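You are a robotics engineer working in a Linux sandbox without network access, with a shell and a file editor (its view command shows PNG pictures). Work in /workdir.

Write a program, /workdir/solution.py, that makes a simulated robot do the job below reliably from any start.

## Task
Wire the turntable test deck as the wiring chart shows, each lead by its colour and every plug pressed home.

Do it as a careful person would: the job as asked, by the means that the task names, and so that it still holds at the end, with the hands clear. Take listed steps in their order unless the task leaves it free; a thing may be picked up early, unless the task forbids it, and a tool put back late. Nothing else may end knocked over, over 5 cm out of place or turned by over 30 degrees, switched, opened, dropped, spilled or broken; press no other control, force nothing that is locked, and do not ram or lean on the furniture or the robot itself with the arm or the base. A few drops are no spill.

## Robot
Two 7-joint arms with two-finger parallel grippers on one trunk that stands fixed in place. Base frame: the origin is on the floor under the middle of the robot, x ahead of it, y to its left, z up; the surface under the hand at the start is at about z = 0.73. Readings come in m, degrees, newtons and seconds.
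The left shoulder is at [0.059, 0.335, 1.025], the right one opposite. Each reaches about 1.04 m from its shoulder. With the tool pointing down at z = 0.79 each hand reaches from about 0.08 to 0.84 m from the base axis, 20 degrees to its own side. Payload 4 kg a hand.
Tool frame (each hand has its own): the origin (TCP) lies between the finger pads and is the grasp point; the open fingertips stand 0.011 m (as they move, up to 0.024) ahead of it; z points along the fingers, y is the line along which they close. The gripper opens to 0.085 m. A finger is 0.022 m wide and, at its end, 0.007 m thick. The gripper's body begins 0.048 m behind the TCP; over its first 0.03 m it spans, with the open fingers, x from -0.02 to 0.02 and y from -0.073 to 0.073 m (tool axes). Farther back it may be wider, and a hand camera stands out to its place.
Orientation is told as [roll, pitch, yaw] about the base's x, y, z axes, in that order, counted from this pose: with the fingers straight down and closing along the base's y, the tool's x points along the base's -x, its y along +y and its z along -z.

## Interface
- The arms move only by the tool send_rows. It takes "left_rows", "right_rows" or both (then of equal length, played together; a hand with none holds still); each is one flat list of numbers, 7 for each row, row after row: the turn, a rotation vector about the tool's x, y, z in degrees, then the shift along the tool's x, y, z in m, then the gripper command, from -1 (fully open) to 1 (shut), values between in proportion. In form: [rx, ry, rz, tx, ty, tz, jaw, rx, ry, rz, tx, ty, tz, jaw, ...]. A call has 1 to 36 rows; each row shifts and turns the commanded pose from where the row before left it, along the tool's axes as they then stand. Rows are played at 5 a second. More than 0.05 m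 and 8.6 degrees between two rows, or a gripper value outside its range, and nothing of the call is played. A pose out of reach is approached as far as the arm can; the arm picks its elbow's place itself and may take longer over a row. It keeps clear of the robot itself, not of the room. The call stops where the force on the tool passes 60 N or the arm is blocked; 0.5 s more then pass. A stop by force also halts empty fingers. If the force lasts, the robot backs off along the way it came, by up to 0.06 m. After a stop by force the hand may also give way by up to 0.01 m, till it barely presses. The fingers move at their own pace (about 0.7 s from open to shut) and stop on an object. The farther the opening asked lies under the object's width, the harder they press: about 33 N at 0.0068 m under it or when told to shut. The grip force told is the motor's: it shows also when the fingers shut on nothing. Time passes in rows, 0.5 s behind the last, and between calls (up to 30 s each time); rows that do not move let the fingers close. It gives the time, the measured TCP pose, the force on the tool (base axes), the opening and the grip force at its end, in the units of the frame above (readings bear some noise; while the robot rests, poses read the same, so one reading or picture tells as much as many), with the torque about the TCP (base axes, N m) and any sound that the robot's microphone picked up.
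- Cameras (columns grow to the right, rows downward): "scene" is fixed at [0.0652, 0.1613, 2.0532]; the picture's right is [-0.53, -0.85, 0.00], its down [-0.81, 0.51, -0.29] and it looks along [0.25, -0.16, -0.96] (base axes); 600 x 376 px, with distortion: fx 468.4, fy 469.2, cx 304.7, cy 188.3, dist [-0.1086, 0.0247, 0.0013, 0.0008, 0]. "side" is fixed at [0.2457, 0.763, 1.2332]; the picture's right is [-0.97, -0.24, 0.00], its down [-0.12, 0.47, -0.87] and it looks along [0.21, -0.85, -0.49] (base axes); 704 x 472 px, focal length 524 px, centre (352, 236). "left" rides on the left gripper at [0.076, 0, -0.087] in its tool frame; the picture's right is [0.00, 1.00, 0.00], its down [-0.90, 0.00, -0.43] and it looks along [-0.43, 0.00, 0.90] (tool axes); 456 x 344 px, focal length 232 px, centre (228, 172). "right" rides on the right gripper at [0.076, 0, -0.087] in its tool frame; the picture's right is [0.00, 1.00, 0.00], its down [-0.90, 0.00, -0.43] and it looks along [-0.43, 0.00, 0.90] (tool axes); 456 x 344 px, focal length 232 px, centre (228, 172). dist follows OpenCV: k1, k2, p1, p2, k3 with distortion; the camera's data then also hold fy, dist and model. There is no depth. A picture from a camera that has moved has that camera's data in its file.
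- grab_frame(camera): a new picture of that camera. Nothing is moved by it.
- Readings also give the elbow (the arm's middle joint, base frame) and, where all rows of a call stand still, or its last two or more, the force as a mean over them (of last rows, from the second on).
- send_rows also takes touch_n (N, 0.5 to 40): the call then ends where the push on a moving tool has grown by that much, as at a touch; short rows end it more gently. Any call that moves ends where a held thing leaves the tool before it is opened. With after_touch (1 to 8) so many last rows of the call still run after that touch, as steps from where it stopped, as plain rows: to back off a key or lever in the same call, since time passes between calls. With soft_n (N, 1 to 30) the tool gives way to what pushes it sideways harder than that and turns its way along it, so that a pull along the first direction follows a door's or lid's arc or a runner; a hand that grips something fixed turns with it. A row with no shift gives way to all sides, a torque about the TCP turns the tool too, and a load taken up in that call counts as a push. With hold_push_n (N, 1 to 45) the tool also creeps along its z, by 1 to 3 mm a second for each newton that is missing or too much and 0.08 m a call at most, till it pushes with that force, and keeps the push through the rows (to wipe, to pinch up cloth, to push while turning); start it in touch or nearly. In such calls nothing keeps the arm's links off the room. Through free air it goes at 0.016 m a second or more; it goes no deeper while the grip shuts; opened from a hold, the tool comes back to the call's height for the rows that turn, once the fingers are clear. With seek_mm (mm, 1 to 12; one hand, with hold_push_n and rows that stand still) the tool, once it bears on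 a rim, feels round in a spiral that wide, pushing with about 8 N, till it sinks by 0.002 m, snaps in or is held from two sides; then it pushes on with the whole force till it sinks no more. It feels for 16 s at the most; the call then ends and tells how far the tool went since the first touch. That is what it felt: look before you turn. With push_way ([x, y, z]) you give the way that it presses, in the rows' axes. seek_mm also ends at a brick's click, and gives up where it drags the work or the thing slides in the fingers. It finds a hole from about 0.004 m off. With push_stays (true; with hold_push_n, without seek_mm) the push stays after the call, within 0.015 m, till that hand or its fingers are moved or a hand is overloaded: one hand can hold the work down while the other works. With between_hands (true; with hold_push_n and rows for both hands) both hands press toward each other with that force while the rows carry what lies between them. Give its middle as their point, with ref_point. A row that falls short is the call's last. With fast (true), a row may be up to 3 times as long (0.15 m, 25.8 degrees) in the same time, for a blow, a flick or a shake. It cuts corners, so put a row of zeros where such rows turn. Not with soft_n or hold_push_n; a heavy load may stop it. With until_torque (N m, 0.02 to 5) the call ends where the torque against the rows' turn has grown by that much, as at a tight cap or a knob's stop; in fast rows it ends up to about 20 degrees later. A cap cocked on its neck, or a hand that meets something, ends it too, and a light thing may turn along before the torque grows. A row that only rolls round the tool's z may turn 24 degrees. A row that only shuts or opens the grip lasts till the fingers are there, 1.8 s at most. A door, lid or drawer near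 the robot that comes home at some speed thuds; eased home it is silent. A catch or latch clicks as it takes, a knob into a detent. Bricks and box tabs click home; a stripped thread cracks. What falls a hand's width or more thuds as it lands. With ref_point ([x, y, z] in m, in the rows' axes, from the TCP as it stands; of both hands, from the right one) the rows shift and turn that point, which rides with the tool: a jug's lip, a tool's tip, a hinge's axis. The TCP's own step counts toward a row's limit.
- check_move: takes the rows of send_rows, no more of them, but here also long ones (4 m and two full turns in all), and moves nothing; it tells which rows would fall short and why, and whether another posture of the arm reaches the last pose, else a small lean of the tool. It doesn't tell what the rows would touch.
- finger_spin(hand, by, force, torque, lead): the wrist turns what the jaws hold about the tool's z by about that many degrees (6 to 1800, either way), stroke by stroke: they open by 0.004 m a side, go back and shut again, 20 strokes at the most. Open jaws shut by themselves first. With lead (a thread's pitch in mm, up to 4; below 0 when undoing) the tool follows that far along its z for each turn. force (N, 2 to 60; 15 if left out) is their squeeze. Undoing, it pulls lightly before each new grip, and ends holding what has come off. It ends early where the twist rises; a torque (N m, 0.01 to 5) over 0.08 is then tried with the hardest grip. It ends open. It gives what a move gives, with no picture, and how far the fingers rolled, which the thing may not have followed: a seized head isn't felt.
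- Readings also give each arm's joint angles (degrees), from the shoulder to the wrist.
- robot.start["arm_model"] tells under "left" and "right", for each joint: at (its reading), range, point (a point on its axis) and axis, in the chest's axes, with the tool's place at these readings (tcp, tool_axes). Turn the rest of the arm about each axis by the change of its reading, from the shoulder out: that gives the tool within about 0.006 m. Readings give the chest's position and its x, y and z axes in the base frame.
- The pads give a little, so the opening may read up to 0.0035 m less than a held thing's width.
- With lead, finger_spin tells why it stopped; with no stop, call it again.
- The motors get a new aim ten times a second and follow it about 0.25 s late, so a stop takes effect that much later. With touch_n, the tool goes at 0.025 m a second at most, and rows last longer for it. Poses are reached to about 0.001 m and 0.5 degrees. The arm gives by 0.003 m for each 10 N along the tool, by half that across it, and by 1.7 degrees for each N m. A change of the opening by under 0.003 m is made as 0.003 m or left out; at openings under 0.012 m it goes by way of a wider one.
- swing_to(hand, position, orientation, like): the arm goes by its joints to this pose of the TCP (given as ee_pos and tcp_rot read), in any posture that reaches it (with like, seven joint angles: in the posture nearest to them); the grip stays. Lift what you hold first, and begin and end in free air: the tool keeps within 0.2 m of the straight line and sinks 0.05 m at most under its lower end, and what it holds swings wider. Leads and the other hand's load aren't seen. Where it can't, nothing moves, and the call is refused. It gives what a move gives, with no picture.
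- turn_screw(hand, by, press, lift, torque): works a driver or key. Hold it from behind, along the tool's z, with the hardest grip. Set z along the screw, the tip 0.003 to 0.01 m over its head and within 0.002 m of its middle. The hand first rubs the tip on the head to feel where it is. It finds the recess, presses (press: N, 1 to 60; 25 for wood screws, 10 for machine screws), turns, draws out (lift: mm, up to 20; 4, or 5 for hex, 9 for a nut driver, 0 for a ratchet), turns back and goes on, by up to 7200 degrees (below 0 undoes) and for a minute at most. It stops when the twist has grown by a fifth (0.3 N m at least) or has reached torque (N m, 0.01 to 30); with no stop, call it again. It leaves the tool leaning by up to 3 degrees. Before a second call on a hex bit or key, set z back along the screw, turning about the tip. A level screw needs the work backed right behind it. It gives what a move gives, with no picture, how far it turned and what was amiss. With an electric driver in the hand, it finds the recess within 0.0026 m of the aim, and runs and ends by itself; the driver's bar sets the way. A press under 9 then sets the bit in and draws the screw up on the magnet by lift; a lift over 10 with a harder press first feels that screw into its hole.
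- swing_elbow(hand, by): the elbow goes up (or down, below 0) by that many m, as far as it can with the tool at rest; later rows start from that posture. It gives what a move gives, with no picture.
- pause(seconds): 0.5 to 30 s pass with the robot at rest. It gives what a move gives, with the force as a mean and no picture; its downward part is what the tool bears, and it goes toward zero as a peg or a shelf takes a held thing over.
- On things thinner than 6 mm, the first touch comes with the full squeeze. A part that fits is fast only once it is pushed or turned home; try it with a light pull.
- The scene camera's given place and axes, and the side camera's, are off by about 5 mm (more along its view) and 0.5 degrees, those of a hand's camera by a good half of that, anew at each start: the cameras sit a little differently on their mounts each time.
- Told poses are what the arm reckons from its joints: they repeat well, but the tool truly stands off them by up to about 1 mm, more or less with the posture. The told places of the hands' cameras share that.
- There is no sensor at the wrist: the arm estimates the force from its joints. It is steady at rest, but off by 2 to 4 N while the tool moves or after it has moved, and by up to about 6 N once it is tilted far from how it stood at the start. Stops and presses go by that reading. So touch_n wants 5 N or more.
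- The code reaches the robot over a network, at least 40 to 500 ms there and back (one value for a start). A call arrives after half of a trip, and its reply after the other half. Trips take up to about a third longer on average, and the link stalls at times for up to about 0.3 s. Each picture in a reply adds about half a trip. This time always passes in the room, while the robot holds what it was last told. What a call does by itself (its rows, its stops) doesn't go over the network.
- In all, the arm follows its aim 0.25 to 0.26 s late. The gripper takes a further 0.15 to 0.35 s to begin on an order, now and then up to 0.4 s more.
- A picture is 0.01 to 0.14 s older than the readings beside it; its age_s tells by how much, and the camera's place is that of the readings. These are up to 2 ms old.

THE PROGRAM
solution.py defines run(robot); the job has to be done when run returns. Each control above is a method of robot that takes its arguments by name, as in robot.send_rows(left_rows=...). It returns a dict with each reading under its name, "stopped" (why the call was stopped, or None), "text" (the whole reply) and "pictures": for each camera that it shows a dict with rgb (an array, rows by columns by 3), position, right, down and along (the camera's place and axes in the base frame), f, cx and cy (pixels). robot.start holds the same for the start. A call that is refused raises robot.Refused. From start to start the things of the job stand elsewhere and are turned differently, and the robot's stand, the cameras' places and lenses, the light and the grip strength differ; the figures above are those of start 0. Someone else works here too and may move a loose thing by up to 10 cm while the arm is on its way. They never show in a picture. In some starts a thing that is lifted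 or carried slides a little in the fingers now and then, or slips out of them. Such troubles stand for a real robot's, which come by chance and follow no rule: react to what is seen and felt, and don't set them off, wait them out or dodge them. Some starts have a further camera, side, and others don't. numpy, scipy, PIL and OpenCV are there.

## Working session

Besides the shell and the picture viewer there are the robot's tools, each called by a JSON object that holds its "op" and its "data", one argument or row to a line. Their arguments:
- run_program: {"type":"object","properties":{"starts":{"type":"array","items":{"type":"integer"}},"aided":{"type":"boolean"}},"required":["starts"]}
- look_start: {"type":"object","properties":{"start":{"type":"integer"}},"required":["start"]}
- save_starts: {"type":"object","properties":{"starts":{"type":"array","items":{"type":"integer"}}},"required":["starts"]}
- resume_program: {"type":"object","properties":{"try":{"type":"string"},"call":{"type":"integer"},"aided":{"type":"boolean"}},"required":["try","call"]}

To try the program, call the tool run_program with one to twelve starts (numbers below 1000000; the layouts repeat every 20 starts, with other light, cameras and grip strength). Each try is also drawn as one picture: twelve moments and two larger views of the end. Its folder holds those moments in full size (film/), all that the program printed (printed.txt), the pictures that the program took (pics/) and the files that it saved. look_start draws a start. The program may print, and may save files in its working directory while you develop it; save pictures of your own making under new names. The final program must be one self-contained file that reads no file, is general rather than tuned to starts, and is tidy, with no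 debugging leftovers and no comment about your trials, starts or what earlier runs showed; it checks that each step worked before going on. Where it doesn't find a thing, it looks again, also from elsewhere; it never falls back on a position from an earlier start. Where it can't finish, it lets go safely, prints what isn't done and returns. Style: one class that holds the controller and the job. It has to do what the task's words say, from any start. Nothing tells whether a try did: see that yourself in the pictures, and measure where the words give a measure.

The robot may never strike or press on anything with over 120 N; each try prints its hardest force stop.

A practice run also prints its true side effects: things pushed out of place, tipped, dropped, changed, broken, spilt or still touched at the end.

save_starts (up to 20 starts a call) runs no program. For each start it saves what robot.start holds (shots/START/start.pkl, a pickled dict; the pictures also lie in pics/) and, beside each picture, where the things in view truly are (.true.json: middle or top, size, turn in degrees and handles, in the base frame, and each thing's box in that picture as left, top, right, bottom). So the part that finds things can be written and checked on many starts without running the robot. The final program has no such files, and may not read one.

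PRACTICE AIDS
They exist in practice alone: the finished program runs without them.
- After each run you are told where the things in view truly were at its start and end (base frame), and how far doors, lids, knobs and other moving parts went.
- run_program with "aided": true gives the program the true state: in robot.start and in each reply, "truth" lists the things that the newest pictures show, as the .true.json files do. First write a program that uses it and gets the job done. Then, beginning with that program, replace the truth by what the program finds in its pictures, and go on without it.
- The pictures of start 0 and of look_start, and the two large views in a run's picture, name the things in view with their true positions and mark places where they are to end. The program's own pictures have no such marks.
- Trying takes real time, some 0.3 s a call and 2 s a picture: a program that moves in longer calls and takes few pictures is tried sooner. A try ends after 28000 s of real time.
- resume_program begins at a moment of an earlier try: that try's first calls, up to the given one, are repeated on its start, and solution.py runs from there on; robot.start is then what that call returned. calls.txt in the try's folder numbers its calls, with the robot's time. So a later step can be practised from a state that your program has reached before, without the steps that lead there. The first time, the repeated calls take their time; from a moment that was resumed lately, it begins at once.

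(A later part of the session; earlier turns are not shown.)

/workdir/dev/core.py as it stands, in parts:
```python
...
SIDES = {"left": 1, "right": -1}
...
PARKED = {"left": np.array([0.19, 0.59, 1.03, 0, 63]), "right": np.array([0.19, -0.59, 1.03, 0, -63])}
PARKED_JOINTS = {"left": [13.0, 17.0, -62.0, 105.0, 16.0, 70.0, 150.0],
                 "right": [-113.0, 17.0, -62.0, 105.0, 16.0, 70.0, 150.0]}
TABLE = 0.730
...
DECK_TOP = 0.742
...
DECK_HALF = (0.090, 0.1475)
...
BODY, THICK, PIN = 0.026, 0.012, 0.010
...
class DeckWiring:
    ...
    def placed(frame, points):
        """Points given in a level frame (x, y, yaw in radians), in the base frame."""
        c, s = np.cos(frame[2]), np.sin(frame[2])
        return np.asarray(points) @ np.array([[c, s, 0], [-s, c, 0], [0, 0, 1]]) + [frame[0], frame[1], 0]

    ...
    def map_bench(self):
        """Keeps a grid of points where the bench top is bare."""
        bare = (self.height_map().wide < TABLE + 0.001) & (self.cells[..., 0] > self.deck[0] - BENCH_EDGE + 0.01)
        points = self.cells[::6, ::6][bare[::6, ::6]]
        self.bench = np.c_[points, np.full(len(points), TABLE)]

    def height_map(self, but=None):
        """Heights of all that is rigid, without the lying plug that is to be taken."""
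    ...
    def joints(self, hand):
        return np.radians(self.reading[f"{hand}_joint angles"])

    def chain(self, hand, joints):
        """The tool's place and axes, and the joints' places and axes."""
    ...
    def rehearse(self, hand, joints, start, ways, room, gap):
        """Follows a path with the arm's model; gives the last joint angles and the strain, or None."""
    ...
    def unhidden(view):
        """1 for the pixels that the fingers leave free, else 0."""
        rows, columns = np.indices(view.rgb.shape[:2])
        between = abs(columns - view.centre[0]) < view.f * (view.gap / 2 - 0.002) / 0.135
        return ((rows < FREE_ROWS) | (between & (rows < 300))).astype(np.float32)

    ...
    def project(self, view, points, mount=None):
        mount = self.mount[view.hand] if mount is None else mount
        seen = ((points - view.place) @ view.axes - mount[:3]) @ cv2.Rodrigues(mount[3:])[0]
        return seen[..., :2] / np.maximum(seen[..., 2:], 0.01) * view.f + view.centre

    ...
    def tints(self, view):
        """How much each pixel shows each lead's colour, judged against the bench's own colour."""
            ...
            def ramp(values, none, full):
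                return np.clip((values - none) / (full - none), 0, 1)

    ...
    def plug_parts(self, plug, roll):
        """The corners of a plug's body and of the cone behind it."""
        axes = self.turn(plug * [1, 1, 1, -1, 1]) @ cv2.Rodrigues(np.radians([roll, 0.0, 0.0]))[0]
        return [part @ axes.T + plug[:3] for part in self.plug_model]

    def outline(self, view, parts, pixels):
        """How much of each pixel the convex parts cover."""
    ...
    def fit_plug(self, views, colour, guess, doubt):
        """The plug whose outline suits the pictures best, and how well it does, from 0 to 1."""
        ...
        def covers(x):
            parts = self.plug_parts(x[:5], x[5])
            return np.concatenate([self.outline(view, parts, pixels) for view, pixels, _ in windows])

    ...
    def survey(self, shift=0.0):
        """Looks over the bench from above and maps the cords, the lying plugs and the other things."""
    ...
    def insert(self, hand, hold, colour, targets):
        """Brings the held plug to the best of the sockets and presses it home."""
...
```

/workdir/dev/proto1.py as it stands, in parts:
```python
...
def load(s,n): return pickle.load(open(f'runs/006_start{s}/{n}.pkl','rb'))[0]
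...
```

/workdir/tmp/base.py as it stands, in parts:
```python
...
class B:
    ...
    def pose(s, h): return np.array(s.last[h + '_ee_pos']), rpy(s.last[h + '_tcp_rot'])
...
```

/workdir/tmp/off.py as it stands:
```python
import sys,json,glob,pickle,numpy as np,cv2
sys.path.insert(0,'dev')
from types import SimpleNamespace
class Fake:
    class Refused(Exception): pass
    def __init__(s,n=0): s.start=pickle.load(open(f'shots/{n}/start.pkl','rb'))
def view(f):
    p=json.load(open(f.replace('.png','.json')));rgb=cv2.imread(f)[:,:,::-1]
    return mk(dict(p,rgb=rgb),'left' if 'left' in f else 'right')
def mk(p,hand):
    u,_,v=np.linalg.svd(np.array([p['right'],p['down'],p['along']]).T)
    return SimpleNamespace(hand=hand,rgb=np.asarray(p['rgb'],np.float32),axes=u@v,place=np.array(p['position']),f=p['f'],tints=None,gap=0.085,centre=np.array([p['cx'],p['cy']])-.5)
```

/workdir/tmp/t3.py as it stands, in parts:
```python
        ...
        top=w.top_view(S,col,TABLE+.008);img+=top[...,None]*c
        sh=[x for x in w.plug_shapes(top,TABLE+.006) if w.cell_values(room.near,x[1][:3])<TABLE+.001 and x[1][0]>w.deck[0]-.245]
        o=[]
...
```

{"op": "run_program", "data": {
  "starts": [0,1],
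  "aided": true
}}

```text
start 0: the program ran to its end; ended at 1842 s after 1134 calls; force stops 0; side effects: none; picture: runs/009_start0/film.png
truly, at the start (base frame, m): black lead middle [0.45, -0.186, 0.733]; black plug middle [0.364, -0.149, 0.736], turned -83.0 degrees; black plug middle [0.369, -0.193, 0.736], turned -83.0 degrees; red lead middle [0.45, 0.271, 0.733]; red plug middle [0.386, 0.34, 0.736], turned -124.0 degrees; red plug middle [0.362, 0.303, 0.736], turned -124.0 degrees; yellow lead middle [0.364, 0.123, 0.733]; yellow plug middle [0.284, 0.111, 0.736], turned -88.0 degrees; yellow plug middle [0.286, 0.067, 0.736], turned -88.0 degrees; blue lead middle [0.546, -0.353, 0.733]; blue plug middle [0.456, -0.325, 0.736], turned -94.0 degrees; blue plug middle [0.454, -0.369, 0.736], turned -94.0 degrees; wiring chart middle [0.711, -0.06, 0.863], turned -95.0 degrees; display lens middle [0.369, -0.45, 0.737], turned -85.0 degrees; scrap tray middle [0.469, 0.515, 0.742], turned -90.0 degrees
truly, at the end (base frame, m): black lead middle [0.342, 0.201, 0.739]; black plug middle [0.286, 0.263, 0.736], turned -85.0 degrees; black plug middle [0.258, 0.205, 0.74], turned -94.0 degrees; red lead middle [0.467, 0.286, 0.733]; red plug middle [0.388, 0.357, 0.736], turned -124.0 degrees; red plug middle [0.376, 0.26, 0.736], turned -90.0 degrees; yellow lead middle [0.523, -0.13, 0.799]; yellow plug middle [0.454, -0.124, 0.767], turned 180.0 degrees; yellow plug middle [0.527, -0.085, 0.767], turned -169.0 degrees; blue lead middle [0.476, 0.024, 0.837]; blue plug middle [0.453, 0.065, 0.767], turned 0.0 degrees; blue plug middle [0.454, -0.025, 0.767], turned -151.0 degrees; circuit board middle [0.369, -0.585, 0.742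], turned -92.0 degrees; rack hook middle [0.442, 0.662, 0.762], turned -90.0 degrees; display lens middle [0.369, -0.45, 0.737], turned -85.0 degrees; scrap tray middle [0.469, 0.515, 0.742], turned -90.0 degrees
black lead: the right hand fell short
black lead: there is no place to lay the plug down
black lead: no plug can be taken
black lead: no plug can be taken
black lead: no plug can be taken
black lead: no plug can be taken
black lead: no plug can be taken
yellow lead: the plug did not go home in NO
red lead: there is no place to lay the plug down
red lead: no plug can be taken
red lead: no plug can be taken
red lead: no plug can be taken
red lead: no plug can be taken
red lead: no plug can be taken
red lead: no plug can be taken
seated ['A', 'NO', 'B', 'N']

start 1: the program ran to its end; ended at 2221 s after 1411 calls; force stops 0; side effects: none; picture: runs/009_start1/film.png
truly, at the start (base frame, m): black lead middle [0.398, -0.215, 0.734]; black plug middle [0.358, -0.127, 0.736], turned -124.0 degrees; black plug middle [0.334, -0.164, 0.736], turned -124.0 degrees; red lead middle [0.401, 0.231, 0.733]; red plug middle [0.309, 0.246, 0.736], turned -86.0 degrees; red plug middle [0.312, 0.203, 0.736], turned -86.0 degrees; yellow lead middle [0.443, 0.144, 0.733]; yellow plug middle [0.349, 0.146, 0.736], turned -78.0 degrees; yellow plug middle [0.358, 0.103, 0.736], turned -78.0 degrees; blue lead middle [0.438, -0.253, 0.733]; blue plug middle [0.348, -0.227, 0.736], turned -92.0 degrees; blue plug middle [0.347, -0.271, 0.736], turned -92.0 degrees; wiring chart middle [0.717, -0.004, 0.863], turned -80.0 degrees; display lens middle [0.369, -0.5, 0.737], turned -85.0 degrees; scrap tray middle [0.469, 0.465, 0.742], turned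 -90.0 degrees
truly, at the end (base frame, m): black lead middle [0.521, 0.114, 0.765]; black plug middle [0.528, 0.239, 0.737], turned -137.0 degrees; black plug middle [0.455, 0.055, 0.768], turned -49.0 degrees; red lead middle [0.567, -0.081, 0.828]; red plug middle [0.544, -0.013, 0.767], turned -167.0 degrees; red plug middle [0.527, -0.095, 0.767], turned 178.0 degrees; yellow lead middle [0.376, -0.132, 0.787]; yellow plug middle [0.454, -0.175, 0.767], turned 61.0 degrees; yellow plug middle [0.311, -0.186, 0.738], turned 158.0 degrees; blue lead middle [0.443, -0.009, 0.788]; blue plug middle [0.454, 0.016, 0.767], turned -30.0 degrees; blue plug middle [0.454, -0.075, 0.767], turned -62.0 degrees; display lens middle [0.369, -0.5, 0.737], turned -85.0 degrees; circuit board middle [0.369, -0.635, 0.742], turned -92.0 degrees; rack hook middle [0.442, 0.612, 0.762], turned -90.0 degrees; backing plate middle [0.554, -0.605, 0.736], turned -88.0 degrees
black lead: the right hand fell short
black lead: the plug in L is out of reach
black lead: the plug in L is out of reach
black lead: the plug in L is out of reach
black lead: the plug in L is out of reach
black lead: the plug in L is out of reach
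black lead: the plug in L is out of reach
black lead: the plug in L is out of reach
yellow lead: the plug in A is out of reach
yellow lead: the plug in A is out of reach
yellow lead: the plug in A is out of reach
yellow lead: the plug in A is out of reach
yellow lead: the plug in A is out of reach
yellow lead: the plug in A is out of reach
yellow lead: the plug in A is out of reach
yellow lead: the plug in A is out of reach
red lead: the socket is out of reach
red lead: the socket is out of reach
blue lead: the plug no longer lies where it was seen
blue lead: the socket is out of reach
seated ['L', 'A', 'COM', 'OUT', 'N', 'B']
```

```bash
cd /workdir; grep -v " found " runs/009_start0/log.txt | cut -c1-210 | head -90
```

```text
[19 15] swing right None
[48 36] swing left None
[68 54] calibrated 64 0.31504566345073015 [ 0.49912009 -0.0097226   0.00066654]
[75 62] chart [ 0.61312009 -0.0517226  -0.08726646] 0.730315758204083
[90 71] swing right None
[102 81] swing left None
[120 98] swing right None
[132 107] swing left None
[150 126] inspect black [ 0.3695 -0.1486  0.7333  6.3303  6.9156] [0.57, 0.44] err [ 0.5 -0.2 -3.2] yaw -0 tilt 90
[150 127] inspect black [ 0.375  -0.1928  0.7328  6.0213  9.0373] [0.68, 0.56] err [ 1.1 -0.6 -3.8] yaw 2 tilt 90
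[159 132] swing right None
[160 134] landings [('IN', 90, np.float64(3.07), True), ('IN', 60, np.float64(1.27), False), ('L', -130, np.float64(3.96), True), ('IN', 150, np.float64(3.3), True), ('L', 40, np.float64(1.91), False), ('L', 13
[160 135] plan black IN 150 right 45 0.028 60 6.17
[168 140] hover [-1.1  0.6  0.   0.  -1.7] 0.78 err [ 0.   0.1 -3.8] yaw 0 tilt 90
[173 145] insert right L 130 60 45.0 [-5.4 -0.  30.3]
[187 170] TROUBLE black the right hand fell short
[196 179] swing right None
[208 190] swing left None
[227 207] swing right None
[235 214] inspect black [  0.2878   0.3169   0.7342   3.2159 328.6898] [0.8, 0.62] err [ 0.6  0.5 -2.1] yaw -0 tilt 90
[242 220] inspect black [  0.5555   0.6253   0.7248  55.0379 187.1186] [0.16, -0.02] err [275.4 306.7 -15.3] yaw 38 tilt 90
[250 225] swing left None
[251 227] landings [('IN', 90, np.float64(2.38), True), ('IN', 150, np.float64(2.68), True), ('IN', 60, np.float64(0.81), False), ('L', 50, np.float64(1.47), False), ('L', -130, np.float64(4.57), True), ('L', 1
[251 228] relay black right 60
[261 236] hover [-0.4 -0.3  0.   0.   0.2] 0.83 err [ 0.2  0.2 -2.1] yaw -0 tilt 90
[293 274] swing right None
[306 283] swing left None
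[324 299] swing right None
[332 305] inspect black [0.2926 0.2658 0.7334 6.5991 4.9329] [0.67, 0.51] err [ 0.7  0.3 -3.2] yaw -1 tilt 90
[339 312] inspect black [  0.5854   0.6436   0.7266 -60.7025 391.1594] [-0.01, 0.05] err [296.3 377.3  -5. ] yaw 25 tilt 90
[347 316] swing left None
[348 318] landings [('IN', 90, np.float64(2.41), True), ('IN', 60, np.float64(0.81), False), ('IN', 150, np.float64(2.95), True), ('L', 50, np.float64(1.47), False), ('L', -130, np.float64(4.47), True), ('L', 1
[348 319] relay black right 75
[358 325] hover [ 0.1 -0.4  0.   0.   0.8] 0.8 err [ 0.8 -0.1 -3.2] yaw -0 tilt 90
[382 349] swing right None
[396 359] swing left None
[414 377] swing right None
[421 383] inspect black [0.2927 0.2635 0.7334 5.855  6.843 ] [0.7, 0.55] err [ 0.7 -0.1 -3.1] yaw -1 tilt 90
[430 391] inspect black [  0.554    0.6239   0.7286  55.8047 186.7786] [0.21, -0.01] err [269.8 361.3 -11.5] yaw -1 tilt 90
[439 397] swing left None
[440 399] landings [('IN', 90, np.float64(2.41), True), ('IN', 60, np.float64(0.82), False), ('IN', 150, np.float64(2.9), True), ('L', 50, np.float64(1.48), False), ('L', -130, np.float64(4.46), True), ('L', 13
[440 400] relay black right 90
[449 406] hover [ 1.1 -0.2 -0.   0.  -0.2] 0.79 err [ 1.8 -0.2 -3.1] yaw -1 tilt 90
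[455 411] TROUBLE black there is no place to lay the plug down
[469 420] swing right None
[482 428] swing left None
[500 442] swing right None
[507 449] inspect black [0.2916 0.2637 0.7329 6.5994 6.0351] [0.69, 0.49] err [ 0.6  0.2 -3.7] yaw -1 tilt 90
[514 455] inspect black [  0.5515   0.6235   0.7302  55.2321 189.0782] [0.2, -0.02] err [268.3 361.   -9.9] yaw 2 tilt 90
[522 459] swing left None
[523 461] landings [('IN', 90, np.float64(2.42), True), ('IN', 60, np.float64(0.82), False), ('IN', 150, np.float64(2.95), True), ('L', 50, np.float64(1.48), False), ('L', -130, np.float64(4.46), True), ('L', 1
[523 462] TROUBLE black no plug can be taken
[538 471] swing left None
[556 486] swing right None
[563 492] inspect black [0.2913 0.2638 0.7335 5.7616 5.9454] [0.69, 0.52] err [ 0.4  0.3 -3. ] yaw -1 tilt 90
[570 496] swing left None
[572 498] landings [('IN', 90, np.float64(2.42), True), ('IN', 60, np.float64(0.82), False), ('IN', 150, np.float64(2.92), True), ('L', 50, np.float64(1.48), False), ('L', -130, np.float64(4.46), True), ('L', 1
[572 499] TROUBLE black no plug can be taken
[586 507] swing left None
[603 522] swing right None
[610 527] inspect black [0.2914 0.2639 0.734  6.2476 5.8556] [0.7, 0.56] err [ 0.5  0.4 -2.5] yaw -1 tilt 90
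[618 533] inspect black [  0.5867   0.6427   0.7257 -60.2012 384.8293] [0.02, 0.04] err [298.4 378.7  -6. ] yaw 18 tilt 90
[626 536] swing left None
[627 539] landings [('IN', 90, np.float64(2.42), True), ('IN', 60, np.float64(0.82), False), ('IN', 150, np.float64(2.93), True), ('L', 50, np.float64(1.48), False), ('L', -130, np.float64(4.46), True), ('L', 1
[627 539] TROUBLE black no plug can be taken
[640 547] swing left None
[658 561] swing right None
[665 566] inspect black [0.2914 0.2639 0.7333 6.1022 5.9398] [0.69, 0.51] err [ 0.4  0.3 -3.2] yaw -1 tilt 90
[672 572] inspect black [  0.5532   0.6242   0.729   55.4535 186.6596] [0.17, 0.01] err [270.  361.5 -11.1] yaw -0 tilt 90
[680 575] swing left None
[681 578] landings [('IN', 90, np.float64(2.42), True), ('IN', 60, np.float64(0.82), False), ('IN', 150, np.float64(2.93), True), ('L', 50, np.float64(1.48), False), ('L', -130, np.float64(4.46), True), ('L', 1
[681 578] TROUBLE black no plug can be taken
[695 586] swing left None
[713 600] swing right None
[720 604] inspect black [0.2911 0.2638 0.7342 4.2756 6.18  ] [0.69, 0.55] err [ 0.2  0.3 -2.2] yaw -1 tilt 90
[727 609] inspect black [  0.5564   0.6253   0.7257  55.233  187.9724] [0.19, -0.02] err [273.2 362.7 -14.4] yaw 1 tilt 90
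[735 612] swing left None
[736 614] landings [('IN', 90, np.float64(2.42), True), ('IN', 60, np.float64(0.82), False), ('IN', 150, np.float64(2.91), True), ('L', 50, np.float64(1.48), False), ('L', -130, np.float64(4.46), True), ('L', 1
[736 615] TROUBLE black no plug can be taken
[749 621] swing left None
[767 635] swing right None
[780 643] swing left None
[798 658] swing right None
[805 663] inspect yellow [ 0.2913  0.0675  0.7347 -3.3004  2.0041] [0.88, 0.7] err [ 0.3  0.4 -1. ] yaw 0 tilt 90
[805 664] inspect yellow [ 0.2894  0.1116  0.7348 -2.9283  1.6674] [0.88, 0.73] err [ 0.4  0.4 -1. ] yaw -0 tilt 90
[812 667] swing left None
[813 669] landings [('NO', -130, np.float64(1.83), True), ('A', -120, np.float64(3.1), True), ('NO', 170, np.float64(3.84), True), ('NO', -160, np.float64(2.65), True), ('A', 140, np.float64(3.68), True)]
[813 669] plan yellow NO -130 right 45 0.028 -90 6.21
[822 675] hover [ 0.  -0.4  0.  -0.   0.7] 0.92 err [ 0.5 -0.1 -1. ] yaw 0 tilt 90
[828 679] insert right NO -130 -90 45.1 [-3.3  0.  25.6]
```

```bash
cd /workdir; cat > tmp/lg.sh <<'E'
#!/bin/bash
# compact log
grep -E "${2:- plan | insert |press|inhand|TROUBLE|relay|unplug|inspect}" $1/log.txt | sed 's/np.float64//g; s/  */ /g; s/it sank and bears again, or is held from two sides; the comm.*snap/sank snap/' | cut -c1-${3:-150}
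E
chmod +x tmp/lg.sh; tmp/lg.sh runs/009_start0 | awk -F'[][ ]' '$2>815' | grep -v "inspect red" | uniq -f2 | head -50; echo; tmp/lg.sh runs/009_start1 | grep -v "out of reach\|unplug" | head -60
```

```text
[828 679] insert right NO -130 -90 45.1 [-3.3 0. 25.6]
[846 714] inhand err [-1.1 0.3 2. ] yaw 0 tilt 3
[853 724] press NO False [0.7 1.7 4. ] -5.5 t hand): it sank and bears again, or is held from two sides; the com None
[865 742] TROUBLE yellow the plug did not go home in NO
[907 774] inspect yellow [ 0.3365 -0.1015 0.7421 28.6942 -18.7374] [0.9, 0.76] err [ 0.3 -0.1 -0.3] yaw -5 tilt 61
[914 778] inspect yellow [ 0.4329 -0.2397 0.7355 3.9692 54.2719] [0.89, 0.71] err [-0. 0.3 -0.8] yaw 0 tilt 88
[923 785] plan yellow A -120 right 52 0.028 -60 6.68
[936 793] insert right A -120 -90 52.1 [-2.8 0. 24.5]
[953 821] inhand err [ 0.2 1.2 -1. ] yaw -1 tilt 2
[958 828] press A True [0.2 1.3 0.3] -4.8 t hand): it sank and bears again, or is held from two sides; the com snap
[1000 858] inspect yellow [ 0.3794 -0.3161 0.7358 2.0551 30.6904] [0.91, 0.75] err [ 1.1 -0.6 -2.3] yaw 1 tilt 90
[1010 863] plan yellow NO None right 52 0.028 -75 3.9
[1021 870] insert right NO None -75 51.8 [-2.4 0. 24.4]
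[1031 887] inhand err [-1.1 1.3 0. ] yaw 2 tilt 2
[1038 897] press NO True [ 0.7 -0.2 0.4] -4.2 t hand): it sank and bears again, or is held from two sides; the com snap
[1134 962] relay red right 60
[1149 970] TROUBLE red there is no place to lay the plug down
[1207 1009] relay red right 75
[1382 1146] TROUBLE red no plug can be taken
[1702 1395] inspect blue [ 0.4591 -0.3695 0.7363 2.9787 -3.7153] [0.9, 0.72] err [ 0.1 -0.2 0.1] yaw 0 tilt 90
[1702 1396] inspect blue [ 0.462 -0.3258 0.736 3.9239 -3.8538] [0.9, 0.72] err [ 1. -0.5 -0.4] yaw 0 tilt 90
[1712 1404] plan blue B -130 right 52 0.028 -60 5.87
[1725 1414] insert right B -130 -60 52.3 [-1.3 0. 25.6]
[1742 1445] inhand err [-1.9 2.2 -1. ] yaw -1 tilt 3
[1747 1452] press B True [0.2 0.3 0.5] -3.8 t hand): it sank and bears again, or is held from two sides; the com snap
[1787 1483] inspect blue [ 0.3316 -0.2132 0.7357 -0.0667 30.3362] [0.92, 0.72] err [ 0.3 0.3 -0.3] yaw 24 tilt 90
[1796 1489] plan blue N None right 58 0.028 0 2.52
[1808 1498] insert right N None 0 57.8 [-1.5 0. 23.4]
[1817 1513] inhand err [-0.9 2.2 2. ] yaw 0 tilt 0
[1821 1520] press N True [-0.6 -0. 0.5] -3.5 t hand): it sank and bears again, or is held from two sides; the com snap

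[138 119] inspect black [ 0.3617 -0.1306 0.7334 8.8427 324.6189] [0.6, 0.49] err [-0.3 -0.8 -3.3] yaw -1 tilt 90
[138 120] inspect black [ 0.3374 -0.1673 0.7345 9.4091 326.0426] [0.59, 0.41] err [-0.7 -0.6 -2.3] yaw 0 tilt 90
[155 133] plan black L -130 right 45 0.028 -60 6.45
[167 144] insert right L -130 -60 45.3 [-0.3 -0. 28.1]
[182 174] TROUBLE black the right hand fell short
[231 216] inspect black [ 0.3271 -0.1191 0.7331 4.3268 38.7473] [0.61, 0.49] err [-0.8 -0.2 -4.3] yaw -0 tilt 90
[253 232] inspect black [ 0.563 0.5773 0.7235 53.7855 189.5692] [0.04, -0.01] err [178.9 537.8 -21.6] yaw 34 tilt 71
[261 239] plan black L 70 right 58 0.028 45 6.69
[274 249] insert right L 70 45 57.9 [-1.6 0. 25.9]
[293 287] inhand err [0.4 3.9 1. ] yaw 1 tilt 5
[300 301] press L True [5. 0.3 1.6] -4.0 t hand): it sank and bears again, or is held from two sides; the com snap
[352 341] inspect black [ 0.5614 0.5769 0.7228 54.6698 186.4562] [0.08, 0.0] err [ 36.3 338.2 -18.3] yaw -37 tilt 90
[386 372] inspect black [ 0.5318 0.2349 0.735 4.8014 313.1075] [0.69, 0.6] err [ 0.4 -0.4 -2.4] yaw 0 tilt 90
[431 409] inspect black [ 0.5612 0.5767 0.7228 55.2047 185.0369] [0.1, -0.01] err [ 36. 337.9 -18.3] yaw -38 tilt 90
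[466 436] inspect black [ 0.5319 0.2351 0.7344 4.8057 312.9178] [0.69, 0.6] err [ 0.5 -0.3 -3. ] yaw -0 tilt 90
[509 468] inspect black [ 0.56 0.5764 0.7245 55.1975 185.6069] [0.08, 0.0] err [ 34.8 337.6 -16.6] yaw -37 tilt 90
[544 493] inspect black [ 0.532 0.2348 0.7346 4.5833 312.8257] [0.67, 0.6] err [ 0.6 -0.5 -2.8] yaw -0 tilt 90
[588 526] inspect black [ 0.5608 0.5773 0.7246 53.5615 189.7255] [0.05, 0.01] err [ 35.7 338.8 -16.5] yaw -33 tilt 90
[623 550] inspect black [ 0.5319 0.2347 0.735 3.7866 313.0235] [0.69, 0.62] err [ 0.5 -0.6 -2.3] yaw 0 tilt 90
[667 581] inspect black [ 0.5602 0.5773 0.7251 53.9497 189.4212] [0.08, -0.0] err [ 35.1 338.8 -15.9] yaw -34 tilt 90
[702 604] inspect black [ 0.5319 0.235 0.735 4.7887 312.8835] [0.68, 0.61] err [ 0.5 -0.4 -2.5] yaw -0 tilt 90
[746 634] inspect black [ 0.5617 0.577 0.7236 53.8619 189.4338] [0.07, -0.01] err [ 36.7 338.4 -17.4] yaw -34 tilt 90
[780 658] inspect black [ 0.5322 0.2349 0.7344 4.8013 312.6663] [0.69, 0.61] err [ 0.8 -0.4 -3. ] yaw -0 tilt 90
[824 691] inspect black [ 0.5612 0.5772 0.7239 54.1368 189.9118] [0.06, -0.01] err [ 36. 338.7 -17.2] yaw -33 tilt 90
[859 717] inspect black [ 0.5318 0.2349 0.7338 3.8785 312.7951] [0.69, 0.59] err [ 0.4 -0.5 -3.6] yaw -0 tilt 90
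[933 770] inspect yellow [ 0.3637 0.1052 0.7396 -1.1676 12.37 ] [0.87, 0.72] err [0.8 1.1 3.8] yaw 0 tilt 90
[933 770] inspect yellow [ 0.3548 0.1476 0.7395 -0.8304 12.4985] [0.87, 0.73] err [0.9 0.5 3.5] yaw 0 tilt 90
[942 776] plan yellow A -120 right 58 0.028 -60 9.24
[955 785] insert right A -120 -210 58.1 [ 0.8 0. 22.7]
[978 818] inhand err [ 2.4 -0.1 3. ] yaw 0 tilt 2
[983 828] press A True [ 3.9 -1.1 -2.8] -7.8 t hand): it sank and bears again, or is held from two sides; the com snap
[1026 862] inspect yellow [ 0.3645 -0.2706 0.7381 11.5145 76.9703] [0.89, 0.76] err [-0.6 -0.4 -0.9] yaw -31 tilt 78
[1064 888] inspect yellow [ 0.3643 -0.2709 0.7385 10.7693 77.0509] [0.89, 0.76] err [-0.8 -0.7 -0.4] yaw -31 tilt 78
[1101 917] inspect yellow [ 0.3646 -0.2707 0.7381 10.6042 76.8584] [0.89, 0.76] err [-0.6 -0.5 -0.9] yaw -31 tilt 78
[1138 944] inspect yellow [ 0.3643 -0.2708 0.7384 12.4646 77.4725] [0.89, 0.76] err [-0.7 -0.6 -0.7] yaw -31 tilt 78
[1174 971] inspect yellow [ 0.3644 -0.2706 0.7382 10.5299 76.9704] [0.89, 0.76] err [-0.7 -0.4 -0.7] yaw -31 tilt 78
[1210 995] inspect yellow [ 0.3644 -0.2707 0.7383 10.5979 76.8333] [0.89, 0.76] err [-0.8 -0.5 -0.7] yaw -31 tilt 78
[1246 1021] inspect yellow [ 0.3642 -0.2707 0.7387 10.4804 76.9119] [0.89, 0.76] err [-0.9 -0.5 -0.2] yaw -31 tilt 78
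[1283 1049] inspect yellow [ 0.3643 -0.2707 0.7387 10.6703 76.9648] [0.9, 0.76] err [-0.8 -0.5 -0.3] yaw -31 tilt 78
[1358 1105] inspect red [0.3179 0.2027 0.7369 3.317 4.5271] [0.89, 0.72] err [ 0.9 -0.6 0.6] yaw 1 tilt 90
[1358 1105] inspect red [0.3147 0.2463 0.7371 1.5985 4.4685] [0.86, 0.71] err [ 0.7 -0.1 1. ] yaw 0 tilt 90
[1366 1112] plan red OUT 110 right 52 0.028 30 10.29
[1429 1156] inspect red [0.3173 0.2036 0.7371 3.154 5.3265] [0.89, 0.72] err [ 1.3 -0.9 0.8] yaw 0 tilt 90
[1429 1157] inspect red [0.3148 0.2464 0.7369 3.325 3.6281] [0.89, 0.72] err [0.8 0.1 0.6] yaw -0 tilt 90
[1438 1163] relay red right 60
[1506 1217] inspect red [0.3224 0.1503 0.7363 4.2139 2.3986] [0.85, 0.72] err [ 1.4 0.1 -0.1] yaw -1 tilt 90
[1512 1222] inspect red [ 0.3136 0.2425 0.7369 -1.4238 348.7961] [0.87, 0.72] err [ 0.7 -0.6 1. ] yaw 1 tilt 90
[1520 1228] plan red OUT 110 right 52 0.028 30 8.4
[1584 1277] inspect red [0.3226 0.1481 0.7366 3.3013 3.765 ] [0.9, 0.72] err [ 0.6 -0.2 0.3] yaw -0 tilt 90
[1589 1282] inspect red [ 0.3134 0.2426 0.7374 -1.8774 348.6083] [0.86, 0.72] err [ 0.5 -0.4 1.6] yaw 1 tilt 90
[1597 1289] plan red OUT 110 right 45 0.028 30 9.53
[1611 1299] insert right COM -70 -90 45.0 [-1.6 0. 24.5]
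[1630 1336] inhand err [-0.9 1.9 2. ] yaw 0 tilt 5
[1639 1351] press COM True [0.6 0.3 0.1] -8.6 t hand): it sank and bears again, or is held from two sides; the com snap
[1680 1383] inspect red [ 0.6051 -0.3037 0.7371 -3.2756 125.708 ] [0.9, 0.7] err [-1. 1.3 1.4] yaw -0 tilt 90
[1689 1388] plan red OUT None right 45 0.028 -75 6.31
[1704 1397] insert right OUT None -75 45.2 [-3.8 -0. 24.8]
[1715 1417] inhand err [-0.6 1.9 0. ] yaw 2 tilt 3
[1720 1425] press OUT True [-0.3 2.2 1. ] -4.1 t hand): it sank and bears again, or is held from two sides; the com snap
[1790 1479] inspect blue [ 0.3636 -0.1877 0.7392 11.7814 25.6413] [0.69, 0.64] err [-0.8 0.1 1.2] yaw -1 tilt 81
```

```bash
cd /workdir; sed -n 1,14p runs/009_start0/calls.txt | cut -c1-160; cat > tmp/t6.py <<'E'
from off import *
from core import *
np.set_printoptions(suppress=True,precision=3,linewidth=200)
DeckWiring.note=lambda s,*a: None
w=DeckWiring(Fake())
room=w.height_map()
for h in SIDES:
    print(h,w.robot.start['arm_model'][h]['axis'][0],w.robot.start['arm_model'][h]['range'],w.arms[h].points[:2])
    tcp,tool,pts,_=w.chain(h,np.radians(PARKED_JOINTS[h]));print(tcp,np.degrees(np.arctan2(-tool[0,1],tool[1,1])),tool[2,2],pts[3])
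    o=w.rehearse(h,w.joints(h),w.pose[h],[np.array([.36,.36*SIDES[h],1.03,0,30*SIDES[h]]),PARKED[h]],room,.085)
    print(o and np.degrees(o[0]),o and w.chain(h,o[0])[2][3])
E
python tmp/t6.py
```

```text
1 1.2 s send_rows
2 1.5 s grab_frame
3 3.0 s send_rows
4 3.2 s grab_frame
5 6.1 s check_move
6 10.8 s send_rows
7 18.8 s swing_to
8 19.9 s send_rows
9 20.2 s check_move
10 22.9 s send_rows
11 23.2 s grab_frame
12 23.5 s check_move
13 26.9 s send_rows
14 27.1 s grab_frame
left [0.0, 0.0, -1.0] [[-175.0, 175.0], [-126.0, 126.0], [-175.0, 175.0], [2.0, 145.0], [-175.0, 175.0], [-117.0, 117.0], [-175.0, 175.0]] [[0.06  0.33  0.896]
 [0.059 0.335 1.025]]
[0.216 0.036 1.002] -50.149202769707884 -0.9991545542905652 [0.176 0.312 1.429]
[ 10.947  -6.799  69.313 111.959   6.753  70.576 173.   ] [0.018 0.348 1.443]
right [0.0, 0.0, 1.0] [[-175.0, 175.0], [-126.0, 126.0], [-175.0, 175.0], [2.0, 145.0], [-175.0, 175.0], [-117.0, 117.0], [-175.0, 175.0]] [[ 0.06  -0.33   0.896]
 [ 0.058 -0.335  1.025]]
[ 0.206 -0.629  1.002] -75.80148610298002 -0.9991572995238348 [ 0.006 -0.435  1.429]
[-137.553   25.052  -99.33   108.883   25.417   76.797  148.059] [-0.076 -0.437  1.409]
```

```bash
cd /workdir; cat >> tmp/off.py <<'E'
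def loadv(w,f):
    _,V,st,T=pickle.load(open(f,'rb'))
    w.mount,w.deck,w.chart=st['mount'],st['deck'],st['chart'];w.seated=dict(st['seated']);w.bench_colour=dict(st['bench']);w.map_bench()
    return [SimpleNamespace(**dict(v,rgb=v['rgb'].astype('f4'))) for v in V],st,T
E
cat > tmp/t7.py <<'E'
from off import *
from core import *
w=DeckWiring(Fake());ims=[]
def add(v,at):
    t=w.tints(v)['black'];u,vv=np.rint(w.project(v,np.array(at))).astype(int)
    if not(28<u<428 and 28<vv<190): return
    c=lambda im: cv2.resize(im[vv-26:vv+26,u-26:u+26].astype('u1'),(208,208),interpolation=cv2.INTER_NEAREST)
    l=np.log(v.rgb+6)-w.bench_colour[v.hand]
    ch=np.clip((l[...,0]-l[...,2])*400+60,0,255)
    ims.append(np.vstack([c(np.clip(v.rgb[:,:,::-1]*1.6,0,255)),c(np.dstack([t*255]*3)),c(np.dstack([ch]*3))]))
for f in [sorted(glob.glob(f'runs/009_start{s}/v*close.pkl'))[0] for s in (0,1)]:
    V,st,T=loadv(w,f);add(V[0],[t for t in T if t['name']=='black plug'][0]['centre'])
for s in (2,3,4,5,8,9,10):
    w=DeckWiring(Fake());w.deck,w.mount,w.chart,_=pickle.load(open('tmp/charts.pkl','rb'))[s];w.map_bench();n=len(ims)
    for nm in ('survey',):
        p,r,T=pickle.load(open(f'runs/006_start{s}/right_{nm}.pkl','rb'));w.tints(mk(p,'right'))
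    for nm in ('c0','c1','top','c3','survey'):
        p,r,T=pickle.load(open(f'runs/006_start{s}/right_{nm}.pkl','rb'))
        for t in T:
            if t['name']=='black plug' and len(ims)==n: add(mk(p,'right'),t['centre'])
cv2.imwrite('tmp/a.png',np.hstack(ims))
E
python tmp/t7.py
```

```text
(no output)
```

View /workdir/tmp/a.png

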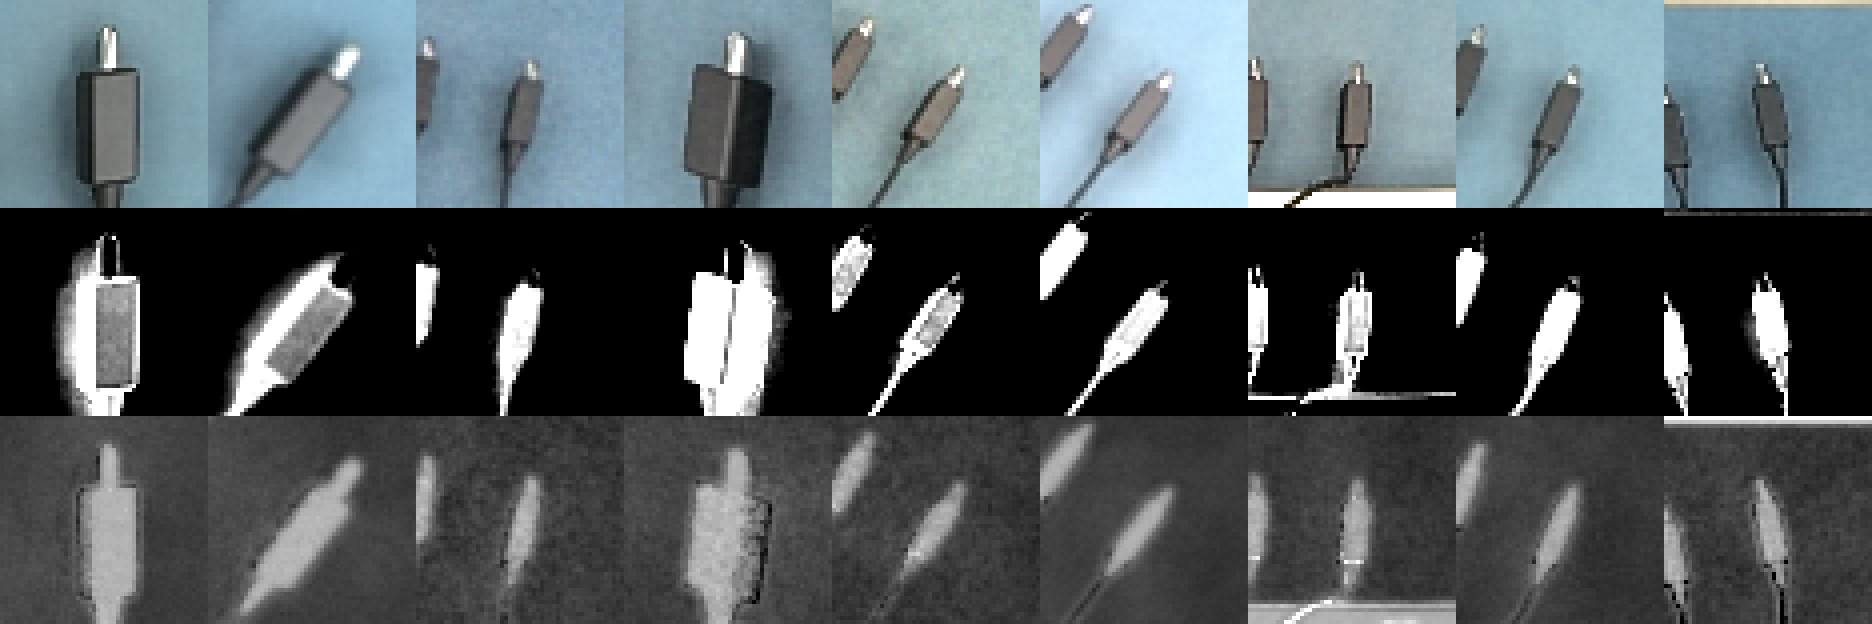

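```bash
cd /workdir; cat > tmp/ed.py <<'E'
class Ed:
    def __init__(s,f='dev/core.py'): s.f=f; s.s=open(f).read()
    def sub(s,a,b):
        assert s.s.count(a)==1,(a,s.s.count(a)); s.s=s.s.replace(a,b)
    def rep(s,a,b,new):
        assert s.s.count(a)==1,(a,s.s.count(a))
        i=s.s.index(a);j=s.s.index(b,i) if b else len(s.s); s.s=s.s[:i]+new+s.s[j:]
    def save(s): open(s.f,'w').write(s.s)
E
python - <<'E'
import sys;sys.path.insert(0,'tmp')
from ed import Ed
e=Ed()
e.rep('PARKED = {','\nTABLE =','''PARKED = {"left": np.array([0.205, 0.63, 1.0, 0, 76]), "right": np.array([0.205, -0.63, 1.0, 0, -76])}
PARKED_JOINTS = [-113.0, 17.0, -62.0, 105.0, 16.0, 70.0, 150.0]
''')
e.rep('''                     "black": ramp(blue - shade''','''            view.tints =''','''                     "black": np.maximum(ramp(warm - cool, 0.05, 0.22) * ramp(dark, -0.05, -0.25), ramp(dark, -0.75, -1.15))
                     * ramp(warm, 0.5, 0.35) * ramp(cool, -0.55, -0.35) * ramp(cool - warm, 0.25, 0.1),
                     "any": np.maximum(np.hypot(warm, cool) > 0.2, dark < -0.75)}
''')
e.sub("            shade = cv2.GaussianBlur(bare * blue,","            dark = blue - cv2.GaussianBlur(bare * blue,")
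e.rep("        fits = [least_squares(lambda x: np.r_[covers","        x = min(fits",'''
        def misfit(x):
            parts = self.plug_parts(x[:5], x[5])
            sunk = floor - min(parts[0][:, 2].min(), x[2] - (BODY / 2 + PIN) * np.sin(np.radians(x[3])) - 0.002)
            return np.r_[covers(x) - shown, (x - np.r_[guess, 0]) / doubt, sunk / (0.0002 if sunk > 0 else 0.002)]

        floor = DECK_TOP if self.over_deck(guess[:3]) else TABLE
        fits = [least_squares(misfit, np.r_[guess, roll], x_scale=[0.001, 0.001, 0.001, 3, 3, 10], max_nfev=25, ftol=1e-3)
                for roll in (-15, 15)]
''')
e.sub('''    def pointing(self''','''    def over_deck(self, point):
        local = self.placed((0, 0, -self.deck[2]), point - [self.deck[0], self.deck[1], 0])
        return bool(np.all(np.abs(local[:2]) < DECK_HALF))

    def pointing(self''')
e.sub("if np.abs(np.degrees(self.joints(hand)) - PARKED_JOINTS[hand]).max() > 30:","if np.abs(np.degrees(self.joints(hand)) - PARKED_JOINTS).max() > 25:")
e.sub("like=PARKED_JOINTS[hand])","like=PARKED_JOINTS)")
e.sub("np.radians(PARKED_JOINTS[hand])","np.radians(PARKED_JOINTS)")
e.save()
E
cat > tmp/t8.py <<'E'
from off import *
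from core import *
np.set_printoptions(suppress=True,precision=1,linewidth=200)
DeckWiring.note=lambda s,*a: None
w=DeckWiring(Fake())
for h in SIDES:
    tcp,tool,pts,_=w.chain(h,np.radians(PARKED_JOINTS));print(tcp*1e3,np.degrees(np.arctan2(-tool[0,1],tool[1,1])),tool[2,2],pts[3]*1e3)
for s in (0,1):
  seen=set()
  for f in sorted(glob.glob(f'runs/009_start{s}/v*close.pkl')):
    V,st,T=loadv(w,f)
    for t in T:
        k=tuple(np.round(t['centre'],2))
        if t['name']==st['colour']+' plug' and t['centre'][2]<.75 and k not in seen:
            fits=[]
            for d in (90,270):
                g=np.array([*t['centre'],0,t['yaw']+d]);g[:3]-=.005*w.pointing(g);g[:2]+=.002;g[2]=.736
                fits.append(w.fit_plug(V,st['colour'],g,(.004,10)))
            p,q=max(fits,key=lambda f:f[1])
            if q>.3: seen.add(k);print(st['colour'][:4],round(q,2),round(min(f[1] for f in fits),2),(p[:3]+.005*w.pointing(p)-t['centre'])*1e3,round(p[3]),90-t['tilt'],end=' | ')
  print()
E
python tmp/t8.py; sed -i 's/if w.cell_values(room.near,x\[1\]\[:3\])<TABLE+.001 and/if -.42<x[1][1]-w.deck[1]<.42 and w.cell_values(room.near,x[1][:3])<TABLE+.001 and/; s/^    for col,c in (.*/    for col,c in (("black",(255,255,255)),):/' tmp/t3.py; python tmp/t3.py
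```

```text
[ 205.6  629.4 1001.8] 75.85079723029213 -0.9991545542905652 [   5.7  434.9 1428.8]
[ 205.9 -629.3 1001.7] -75.80148610298002 -0.9991572995238348 [   6.  -434.9 1428.8]
blac 0.79 0.72 [ 0.1 -0.1 -0.1] 0 0 | blac 0.82 0.76 [ 0.7  0.9 -0.2] 0 0 | blac 0.77 0.69 [0.1 0.9 0.8] 0 0 | blac 0.36 0.15 [-7.9  8.3  1.9] 8 53 | blac 0.76 0.69 [ 0.1 -0.2  0.4] -2 0 | blac 0.6 0.24 [-6.5  1.2 -0. ] 26 39 | yell 0.88 0.71 [0.2 0.5 0.3] 0 0 | yell 0.87 0.71 [-0.   0.8  0.9] 0 0 | yell 0.9 0.82 [ 0.2 -0.1 -0. ] 26 29 | yell 0.84 0.7 [-1.6  1.9  1.9] 0 2 | yell 0.91 0.76 [ 1.1 -0.6 -1.9] 1 0 | red 0.9 0.76 [ 0.6 -0.4  0.3] 0 0 | red 0.9 0.75 [ 0.3 -0.1  0.1] 0 0 | red 0.9 0.76 [ 0.4 -0.5  0.1] 0 0 | red 0.91 0.76 [ 0.   0.7 -0.1] 0 0 | red 0.89 0.75 [-0.1 -0.3  0.4] 0 0 | red 0.89 0.73 [0.1 0.6 1. ] 0 0 | blue 0.9 0.76 [ 0.9 -0.5  0.4] 2 0 | blue 0.9 0.75 [ 0.1 -0.2  0.3] 2 0 | blue 0.92 0.72 [ 0.3  0.3 -0.1] 0 0 | 
blac 0.8 0.72 [-1.  -0.4  3. ] -8 0 | blac 0.74 0.64 [-1.   0.7  3. ] -9 0 | blac 0.81 0.71 [-0.2 -1.2 -0.3] 20 19 | blac 0.72 0.63 [-1.1 -0.7 -1. ] 1 0 | blac 0.7 0.63 [-0.1  0.3 -0.4] 0 0 | yell 0.86 0.73 [1.3 0.5 2.4] 3 0 | yell 0.86 0.72 [1.2 0.9 2.9] 3 0 | yell 0.76 0.67 [-2.4  0.8  5. ] -23 12 | red 0.9 0.77 [0.8 0.2 0.7] 3 0 | red 0.89 0.76 [ 0.9 -0.6  0.8] 3 0 | red 0.9 0.74 [0.2 0.2 0.9] 0 0 | red 0.89 0.77 [ 1.4 -0.1  0.3] 2 0 | red 0.9 0.78 [-0.9  1.3  1.3] -2 0 | blue 0.73 0.64 [-0.6 -0.   0.8] 11 9 | blue 0.78 0.69 [-1.3  0.3  1. ] -2 0 | blue 0.9 0.77 [-0.2  0.6  0.8] 0 2 | blue 0.87 0.71 [0.5 0.2 0.2] 8 6 | blue 0.87 0.77 [ 1.6 -0.2  2.6] -3 1 | 
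0 bla: 0.92/0.78 e1.0 2; 0.90/0.70 e0.8 1; FP0.48/0.25@0.40,0.14; FP0.47/0.20@0.38,0.17 0.8
1 bla: 0.82/0.72 e0.6 1; 0.81/0.72 e0.2 -0; FP0.61/0.30@0.48,0.23; FP0.60/0.32@0.45,0.23 0.8
2 bla: 0.85/0.73 e1.2 1; 0.82/0.75 e1.8 -0; 0.79/0.64 e14.0 -177; FP0.72/0.60@0.20,-0.38 0.8
3 bla: 0.85/0.74 e1.2 2; FP0.84/0.61@0.20,-0.38; 0.82/0.73 e1.5 -1; FP0.71/0.56@0.20,-0.30 0.7
4 bla: 0.81/0.67 e2.3 -6; 0.80/0.67 e1.9 -1; FP0.60/0.36@0.41,0.16; FP0.54/0.33@0.38,0.16 0.8
5 bla: 0.88/0.75 e0.5 -1; 0.86/0.75 e1.0 -1; FP0.48/0.19@0.31,0.07; FP0.47/0.24@0.35,0.11 0.9
6 bla: 0.92/0.69 e1.1 -0; 0.91/0.70 e0.5 1; FP0.66/0.27@0.45,0.16; FP0.49/0.23@0.42,0.16 0.8
7 bla: 0.84/0.72 e1.5 1; 0.81/0.77 e1.4 2; FP0.52/0.38@0.20,0.16; FP0.51/0.33@0.20,0.11 0.8
8 bla: 0.94/0.72 e2.1 1; 0.91/0.72 e2.6 0; FP0.72/0.31@0.20,-0.36; FP0.72/0.34@0.20,-0.37 0.8
9 bla: 0.83/0.71 e1.1 -3; 0.81/0.72 e1.0 -3; FP0.80/0.57@0.20,-0.01; FP0.74/0.50@0.20,0.01 0.8
10 bla: 0.88/0.75 e2.3 4; 0.81/0.72 e2.7 1; FP0.71/0.42@0.59,0.22; FP0.60/0.39@0.66,0.23 0.7
11 bla: 0.83/0.70 e1.2 -1; 0.82/0.68 e0.8 -0; FP0.75/0.46@0.20,-0.42; FP0.72/0.47@0.20,-0.38 0.6
```

```bash
cd /workdir; python - <<'E'
import sys;sys.path.insert(0,'tmp')
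from ed import Ed
e=Ed()
e.rep('    def outline(self','    def survey(self','''    def outside(self, view, parts, pixels):
        """How far each pixel lies outside the picture of the convex parts."""
        distances = []
        for part in parts:
            corners = self.project(view, part)
            corners = corners[cv2.convexHull(corners.astype(np.float32), returnPoints=False).ravel()]
            normals = (np.roll(corners, -1, 0) - corners) @ [[0, -1], [1, 0]]
            normals /= np.linalg.norm(normals, axis=1, keepdims=True) + 1e-9
            distances.append(np.max(pixels @ normals.T - np.sum(normals * corners, 1), 1))
        return np.min(distances, 0)

    def fit_plug(self, views, colour, guess, doubt):
        """The lying plug whose outline suits the pictures best, and how well it does, from 0 to 1.

        The doubt is that of the guess's height and dip.  The plug's roll and the blur's spread are fitted along.
        """
        windows, shown = [], []
        for view in views:
            middle = self.project(view, guess[:3] - 0.005 * self.pointing(guess))
            reach = view.f * 0.030 / ((guess[:3] - view.place) @ view.axes[:, 2])
            rows, columns = np.nonzero(self.unhidden(view))
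            near = np.hypot(columns - middle[0], rows - middle[1]) < reach
            if near.sum() > 1.5 * reach ** 2:
                windows.append((view, np.stack([columns[near], rows[near]], 1)))
                shown.append(self.tints(view)[colour][rows[near], columns[near]])
        if not windows:
            return guess, 0.0
        shown = np.concatenate(shown)
        floor = DECK_TOP if self.over_deck(guess[:3]) else TABLE
        expected, doubt = np.r_[guess, 0, 0], np.array([0.02, 0.02, *doubt, 60, 60, 0.3])

        def covers(parts, spread):
            distances = np.concatenate([self.outside(view, parts, pixels) for view, pixels in windows])
            return 0.5 - 0.5 * np.tanh((distances - spread) / 1.1)

        def misfit(x):
            parts = self.plug_parts(x[:5], x[5])
            sunk = floor - min(parts[0][:, 2].min(), x[2] - (BODY / 2 + PIN) * np.sin(np.radians(x[3])) - 0.002)
            return np.r_[covers(parts, x[6]) - shown, (x - expected) / doubt, sunk / (0.0002 if sunk > 0 else 0.001)]

        fits = [least_squares(misfit, np.r_[guess, roll, 0], x_scale=[0.001, 0.001, 0.001, 3, 3, 10, 0.5], max_nfev=25,
                              ftol=1e-3) for roll in (-15, 15)]
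        x = min(fits, key=lambda fit: fit.cost).x
        parts = self.plug_parts(x[:5], x[5])
        inner = covers(parts, 0) ** 2
        rim = np.maximum(covers([x[:3] + (parts[0] - x[:3]) * 1.5], x[6]) - covers(parts, x[6]), 0) ** 2
        return x[:5], float(inner @ shown / (inner.sum() + 1e-6) - rim @ shown / (rim.sum() + 1e-6))

''')
e.save()
E
sed -i 's/(.004,10)/(.004,4)/' tmp/t8.py; python tmp/t8.py | tail -2
```

```text
blac 0.77 0.65 [-0.  -0.2 -0.1] 0 0 | blac 0.8 0.7 [ 0.6  0.7 -0.1] 0 0 | blac 0.73 0.61 [-0.1  0.8  0.5] 0 0 | blac 0.46 0.33 [-9.4  5.6 -1.5] 0 53 | blac 0.72 0.62 [ 0.2 -0.   1.2] -4 0 | blac 0.64 0.33 [-7.7  1.6  0.1] 20 39 | yell 0.88 0.65 [0.2 0.5 0.4] -1 0 | yell 0.87 0.66 [-0.1  0.8  1. ] 0 0 | yell 0.87 0.73 [-0.3 -0.   0.7] 18 29 | yell 0.85 0.67 [-1.5  1.7  1.8] 0 2 | yell 0.91 0.72 [ 1.1 -0.6 -1.9] 0 0 | red 0.89 0.73 [ 0.5 -0.4  0.5] 0 0 | red 0.88 0.71 [ 0.2 -0.   0.5] -1 0 | red 0.89 0.74 [ 0.2 -0.4  0.4] 0 0 | red 0.9 0.72 [-0.   0.7  0.1] 0 0 | red 0.88 0.71 [-0.2 -0.3  0.9] -1 0 | red 0.89 0.67 [0.1 0.6 1. ] 0 0 | blue 0.9 0.73 [ 0.9 -0.5  0.4] 2 0 | blue 0.9 0.71 [ 0.1 -0.2  0.4] 2 0 | blue 0.91 0.7 [ 0.2  0.2 -0. ] 0 0 | 
blac 0.76 0.66 [-0.6 -0.2  0.8] 1 0 | blac 0.69 0.54 [-0.9  0.5  1.3] 3 0 | blac 0.78 0.71 [-0.7 -1.9  0.6] 11 19 | blac 0.69 0.57 [-1.2 -0.7 -0.1] -1 0 | blac 0.66 0.57 [-0.   0.2  0.9] -2 0 | yell 0.85 0.66 [1.4 0.5 1.9] 5 0 | yell 0.85 0.67 [1.3 0.8 2.4] 4 0 | yell 0.63 0.61 [ 3.  12.2  1.4] -6 12 | red 0.89 0.7 [0.7 0.2 0.9] 2 0 | red 0.88 0.7 [ 0.8 -0.6  0.9] 2 0 | red 0.9 0.69 [0.2 0.3 0.9] 0 0 | red 0.88 0.72 [ 1.3 -0.1  0.3] 2 0 | red 0.91 0.75 [-0.9  1.2  1.1] -1 0 | blue 0.7 0.57 [-1.2 -0.2  0.9] 11 9 | blue 0.71 0.6 [-2.3  0.   1.9] -1 0 | blue 0.9 0.7 [-0.2  0.6  0.9] 0 2 | blue 0.87 0.67 [0.5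 0.2 0.3] 7 6 | blue 0.86 0.71 [ 1.5 -0.2  2.3] -3 1 | 
```

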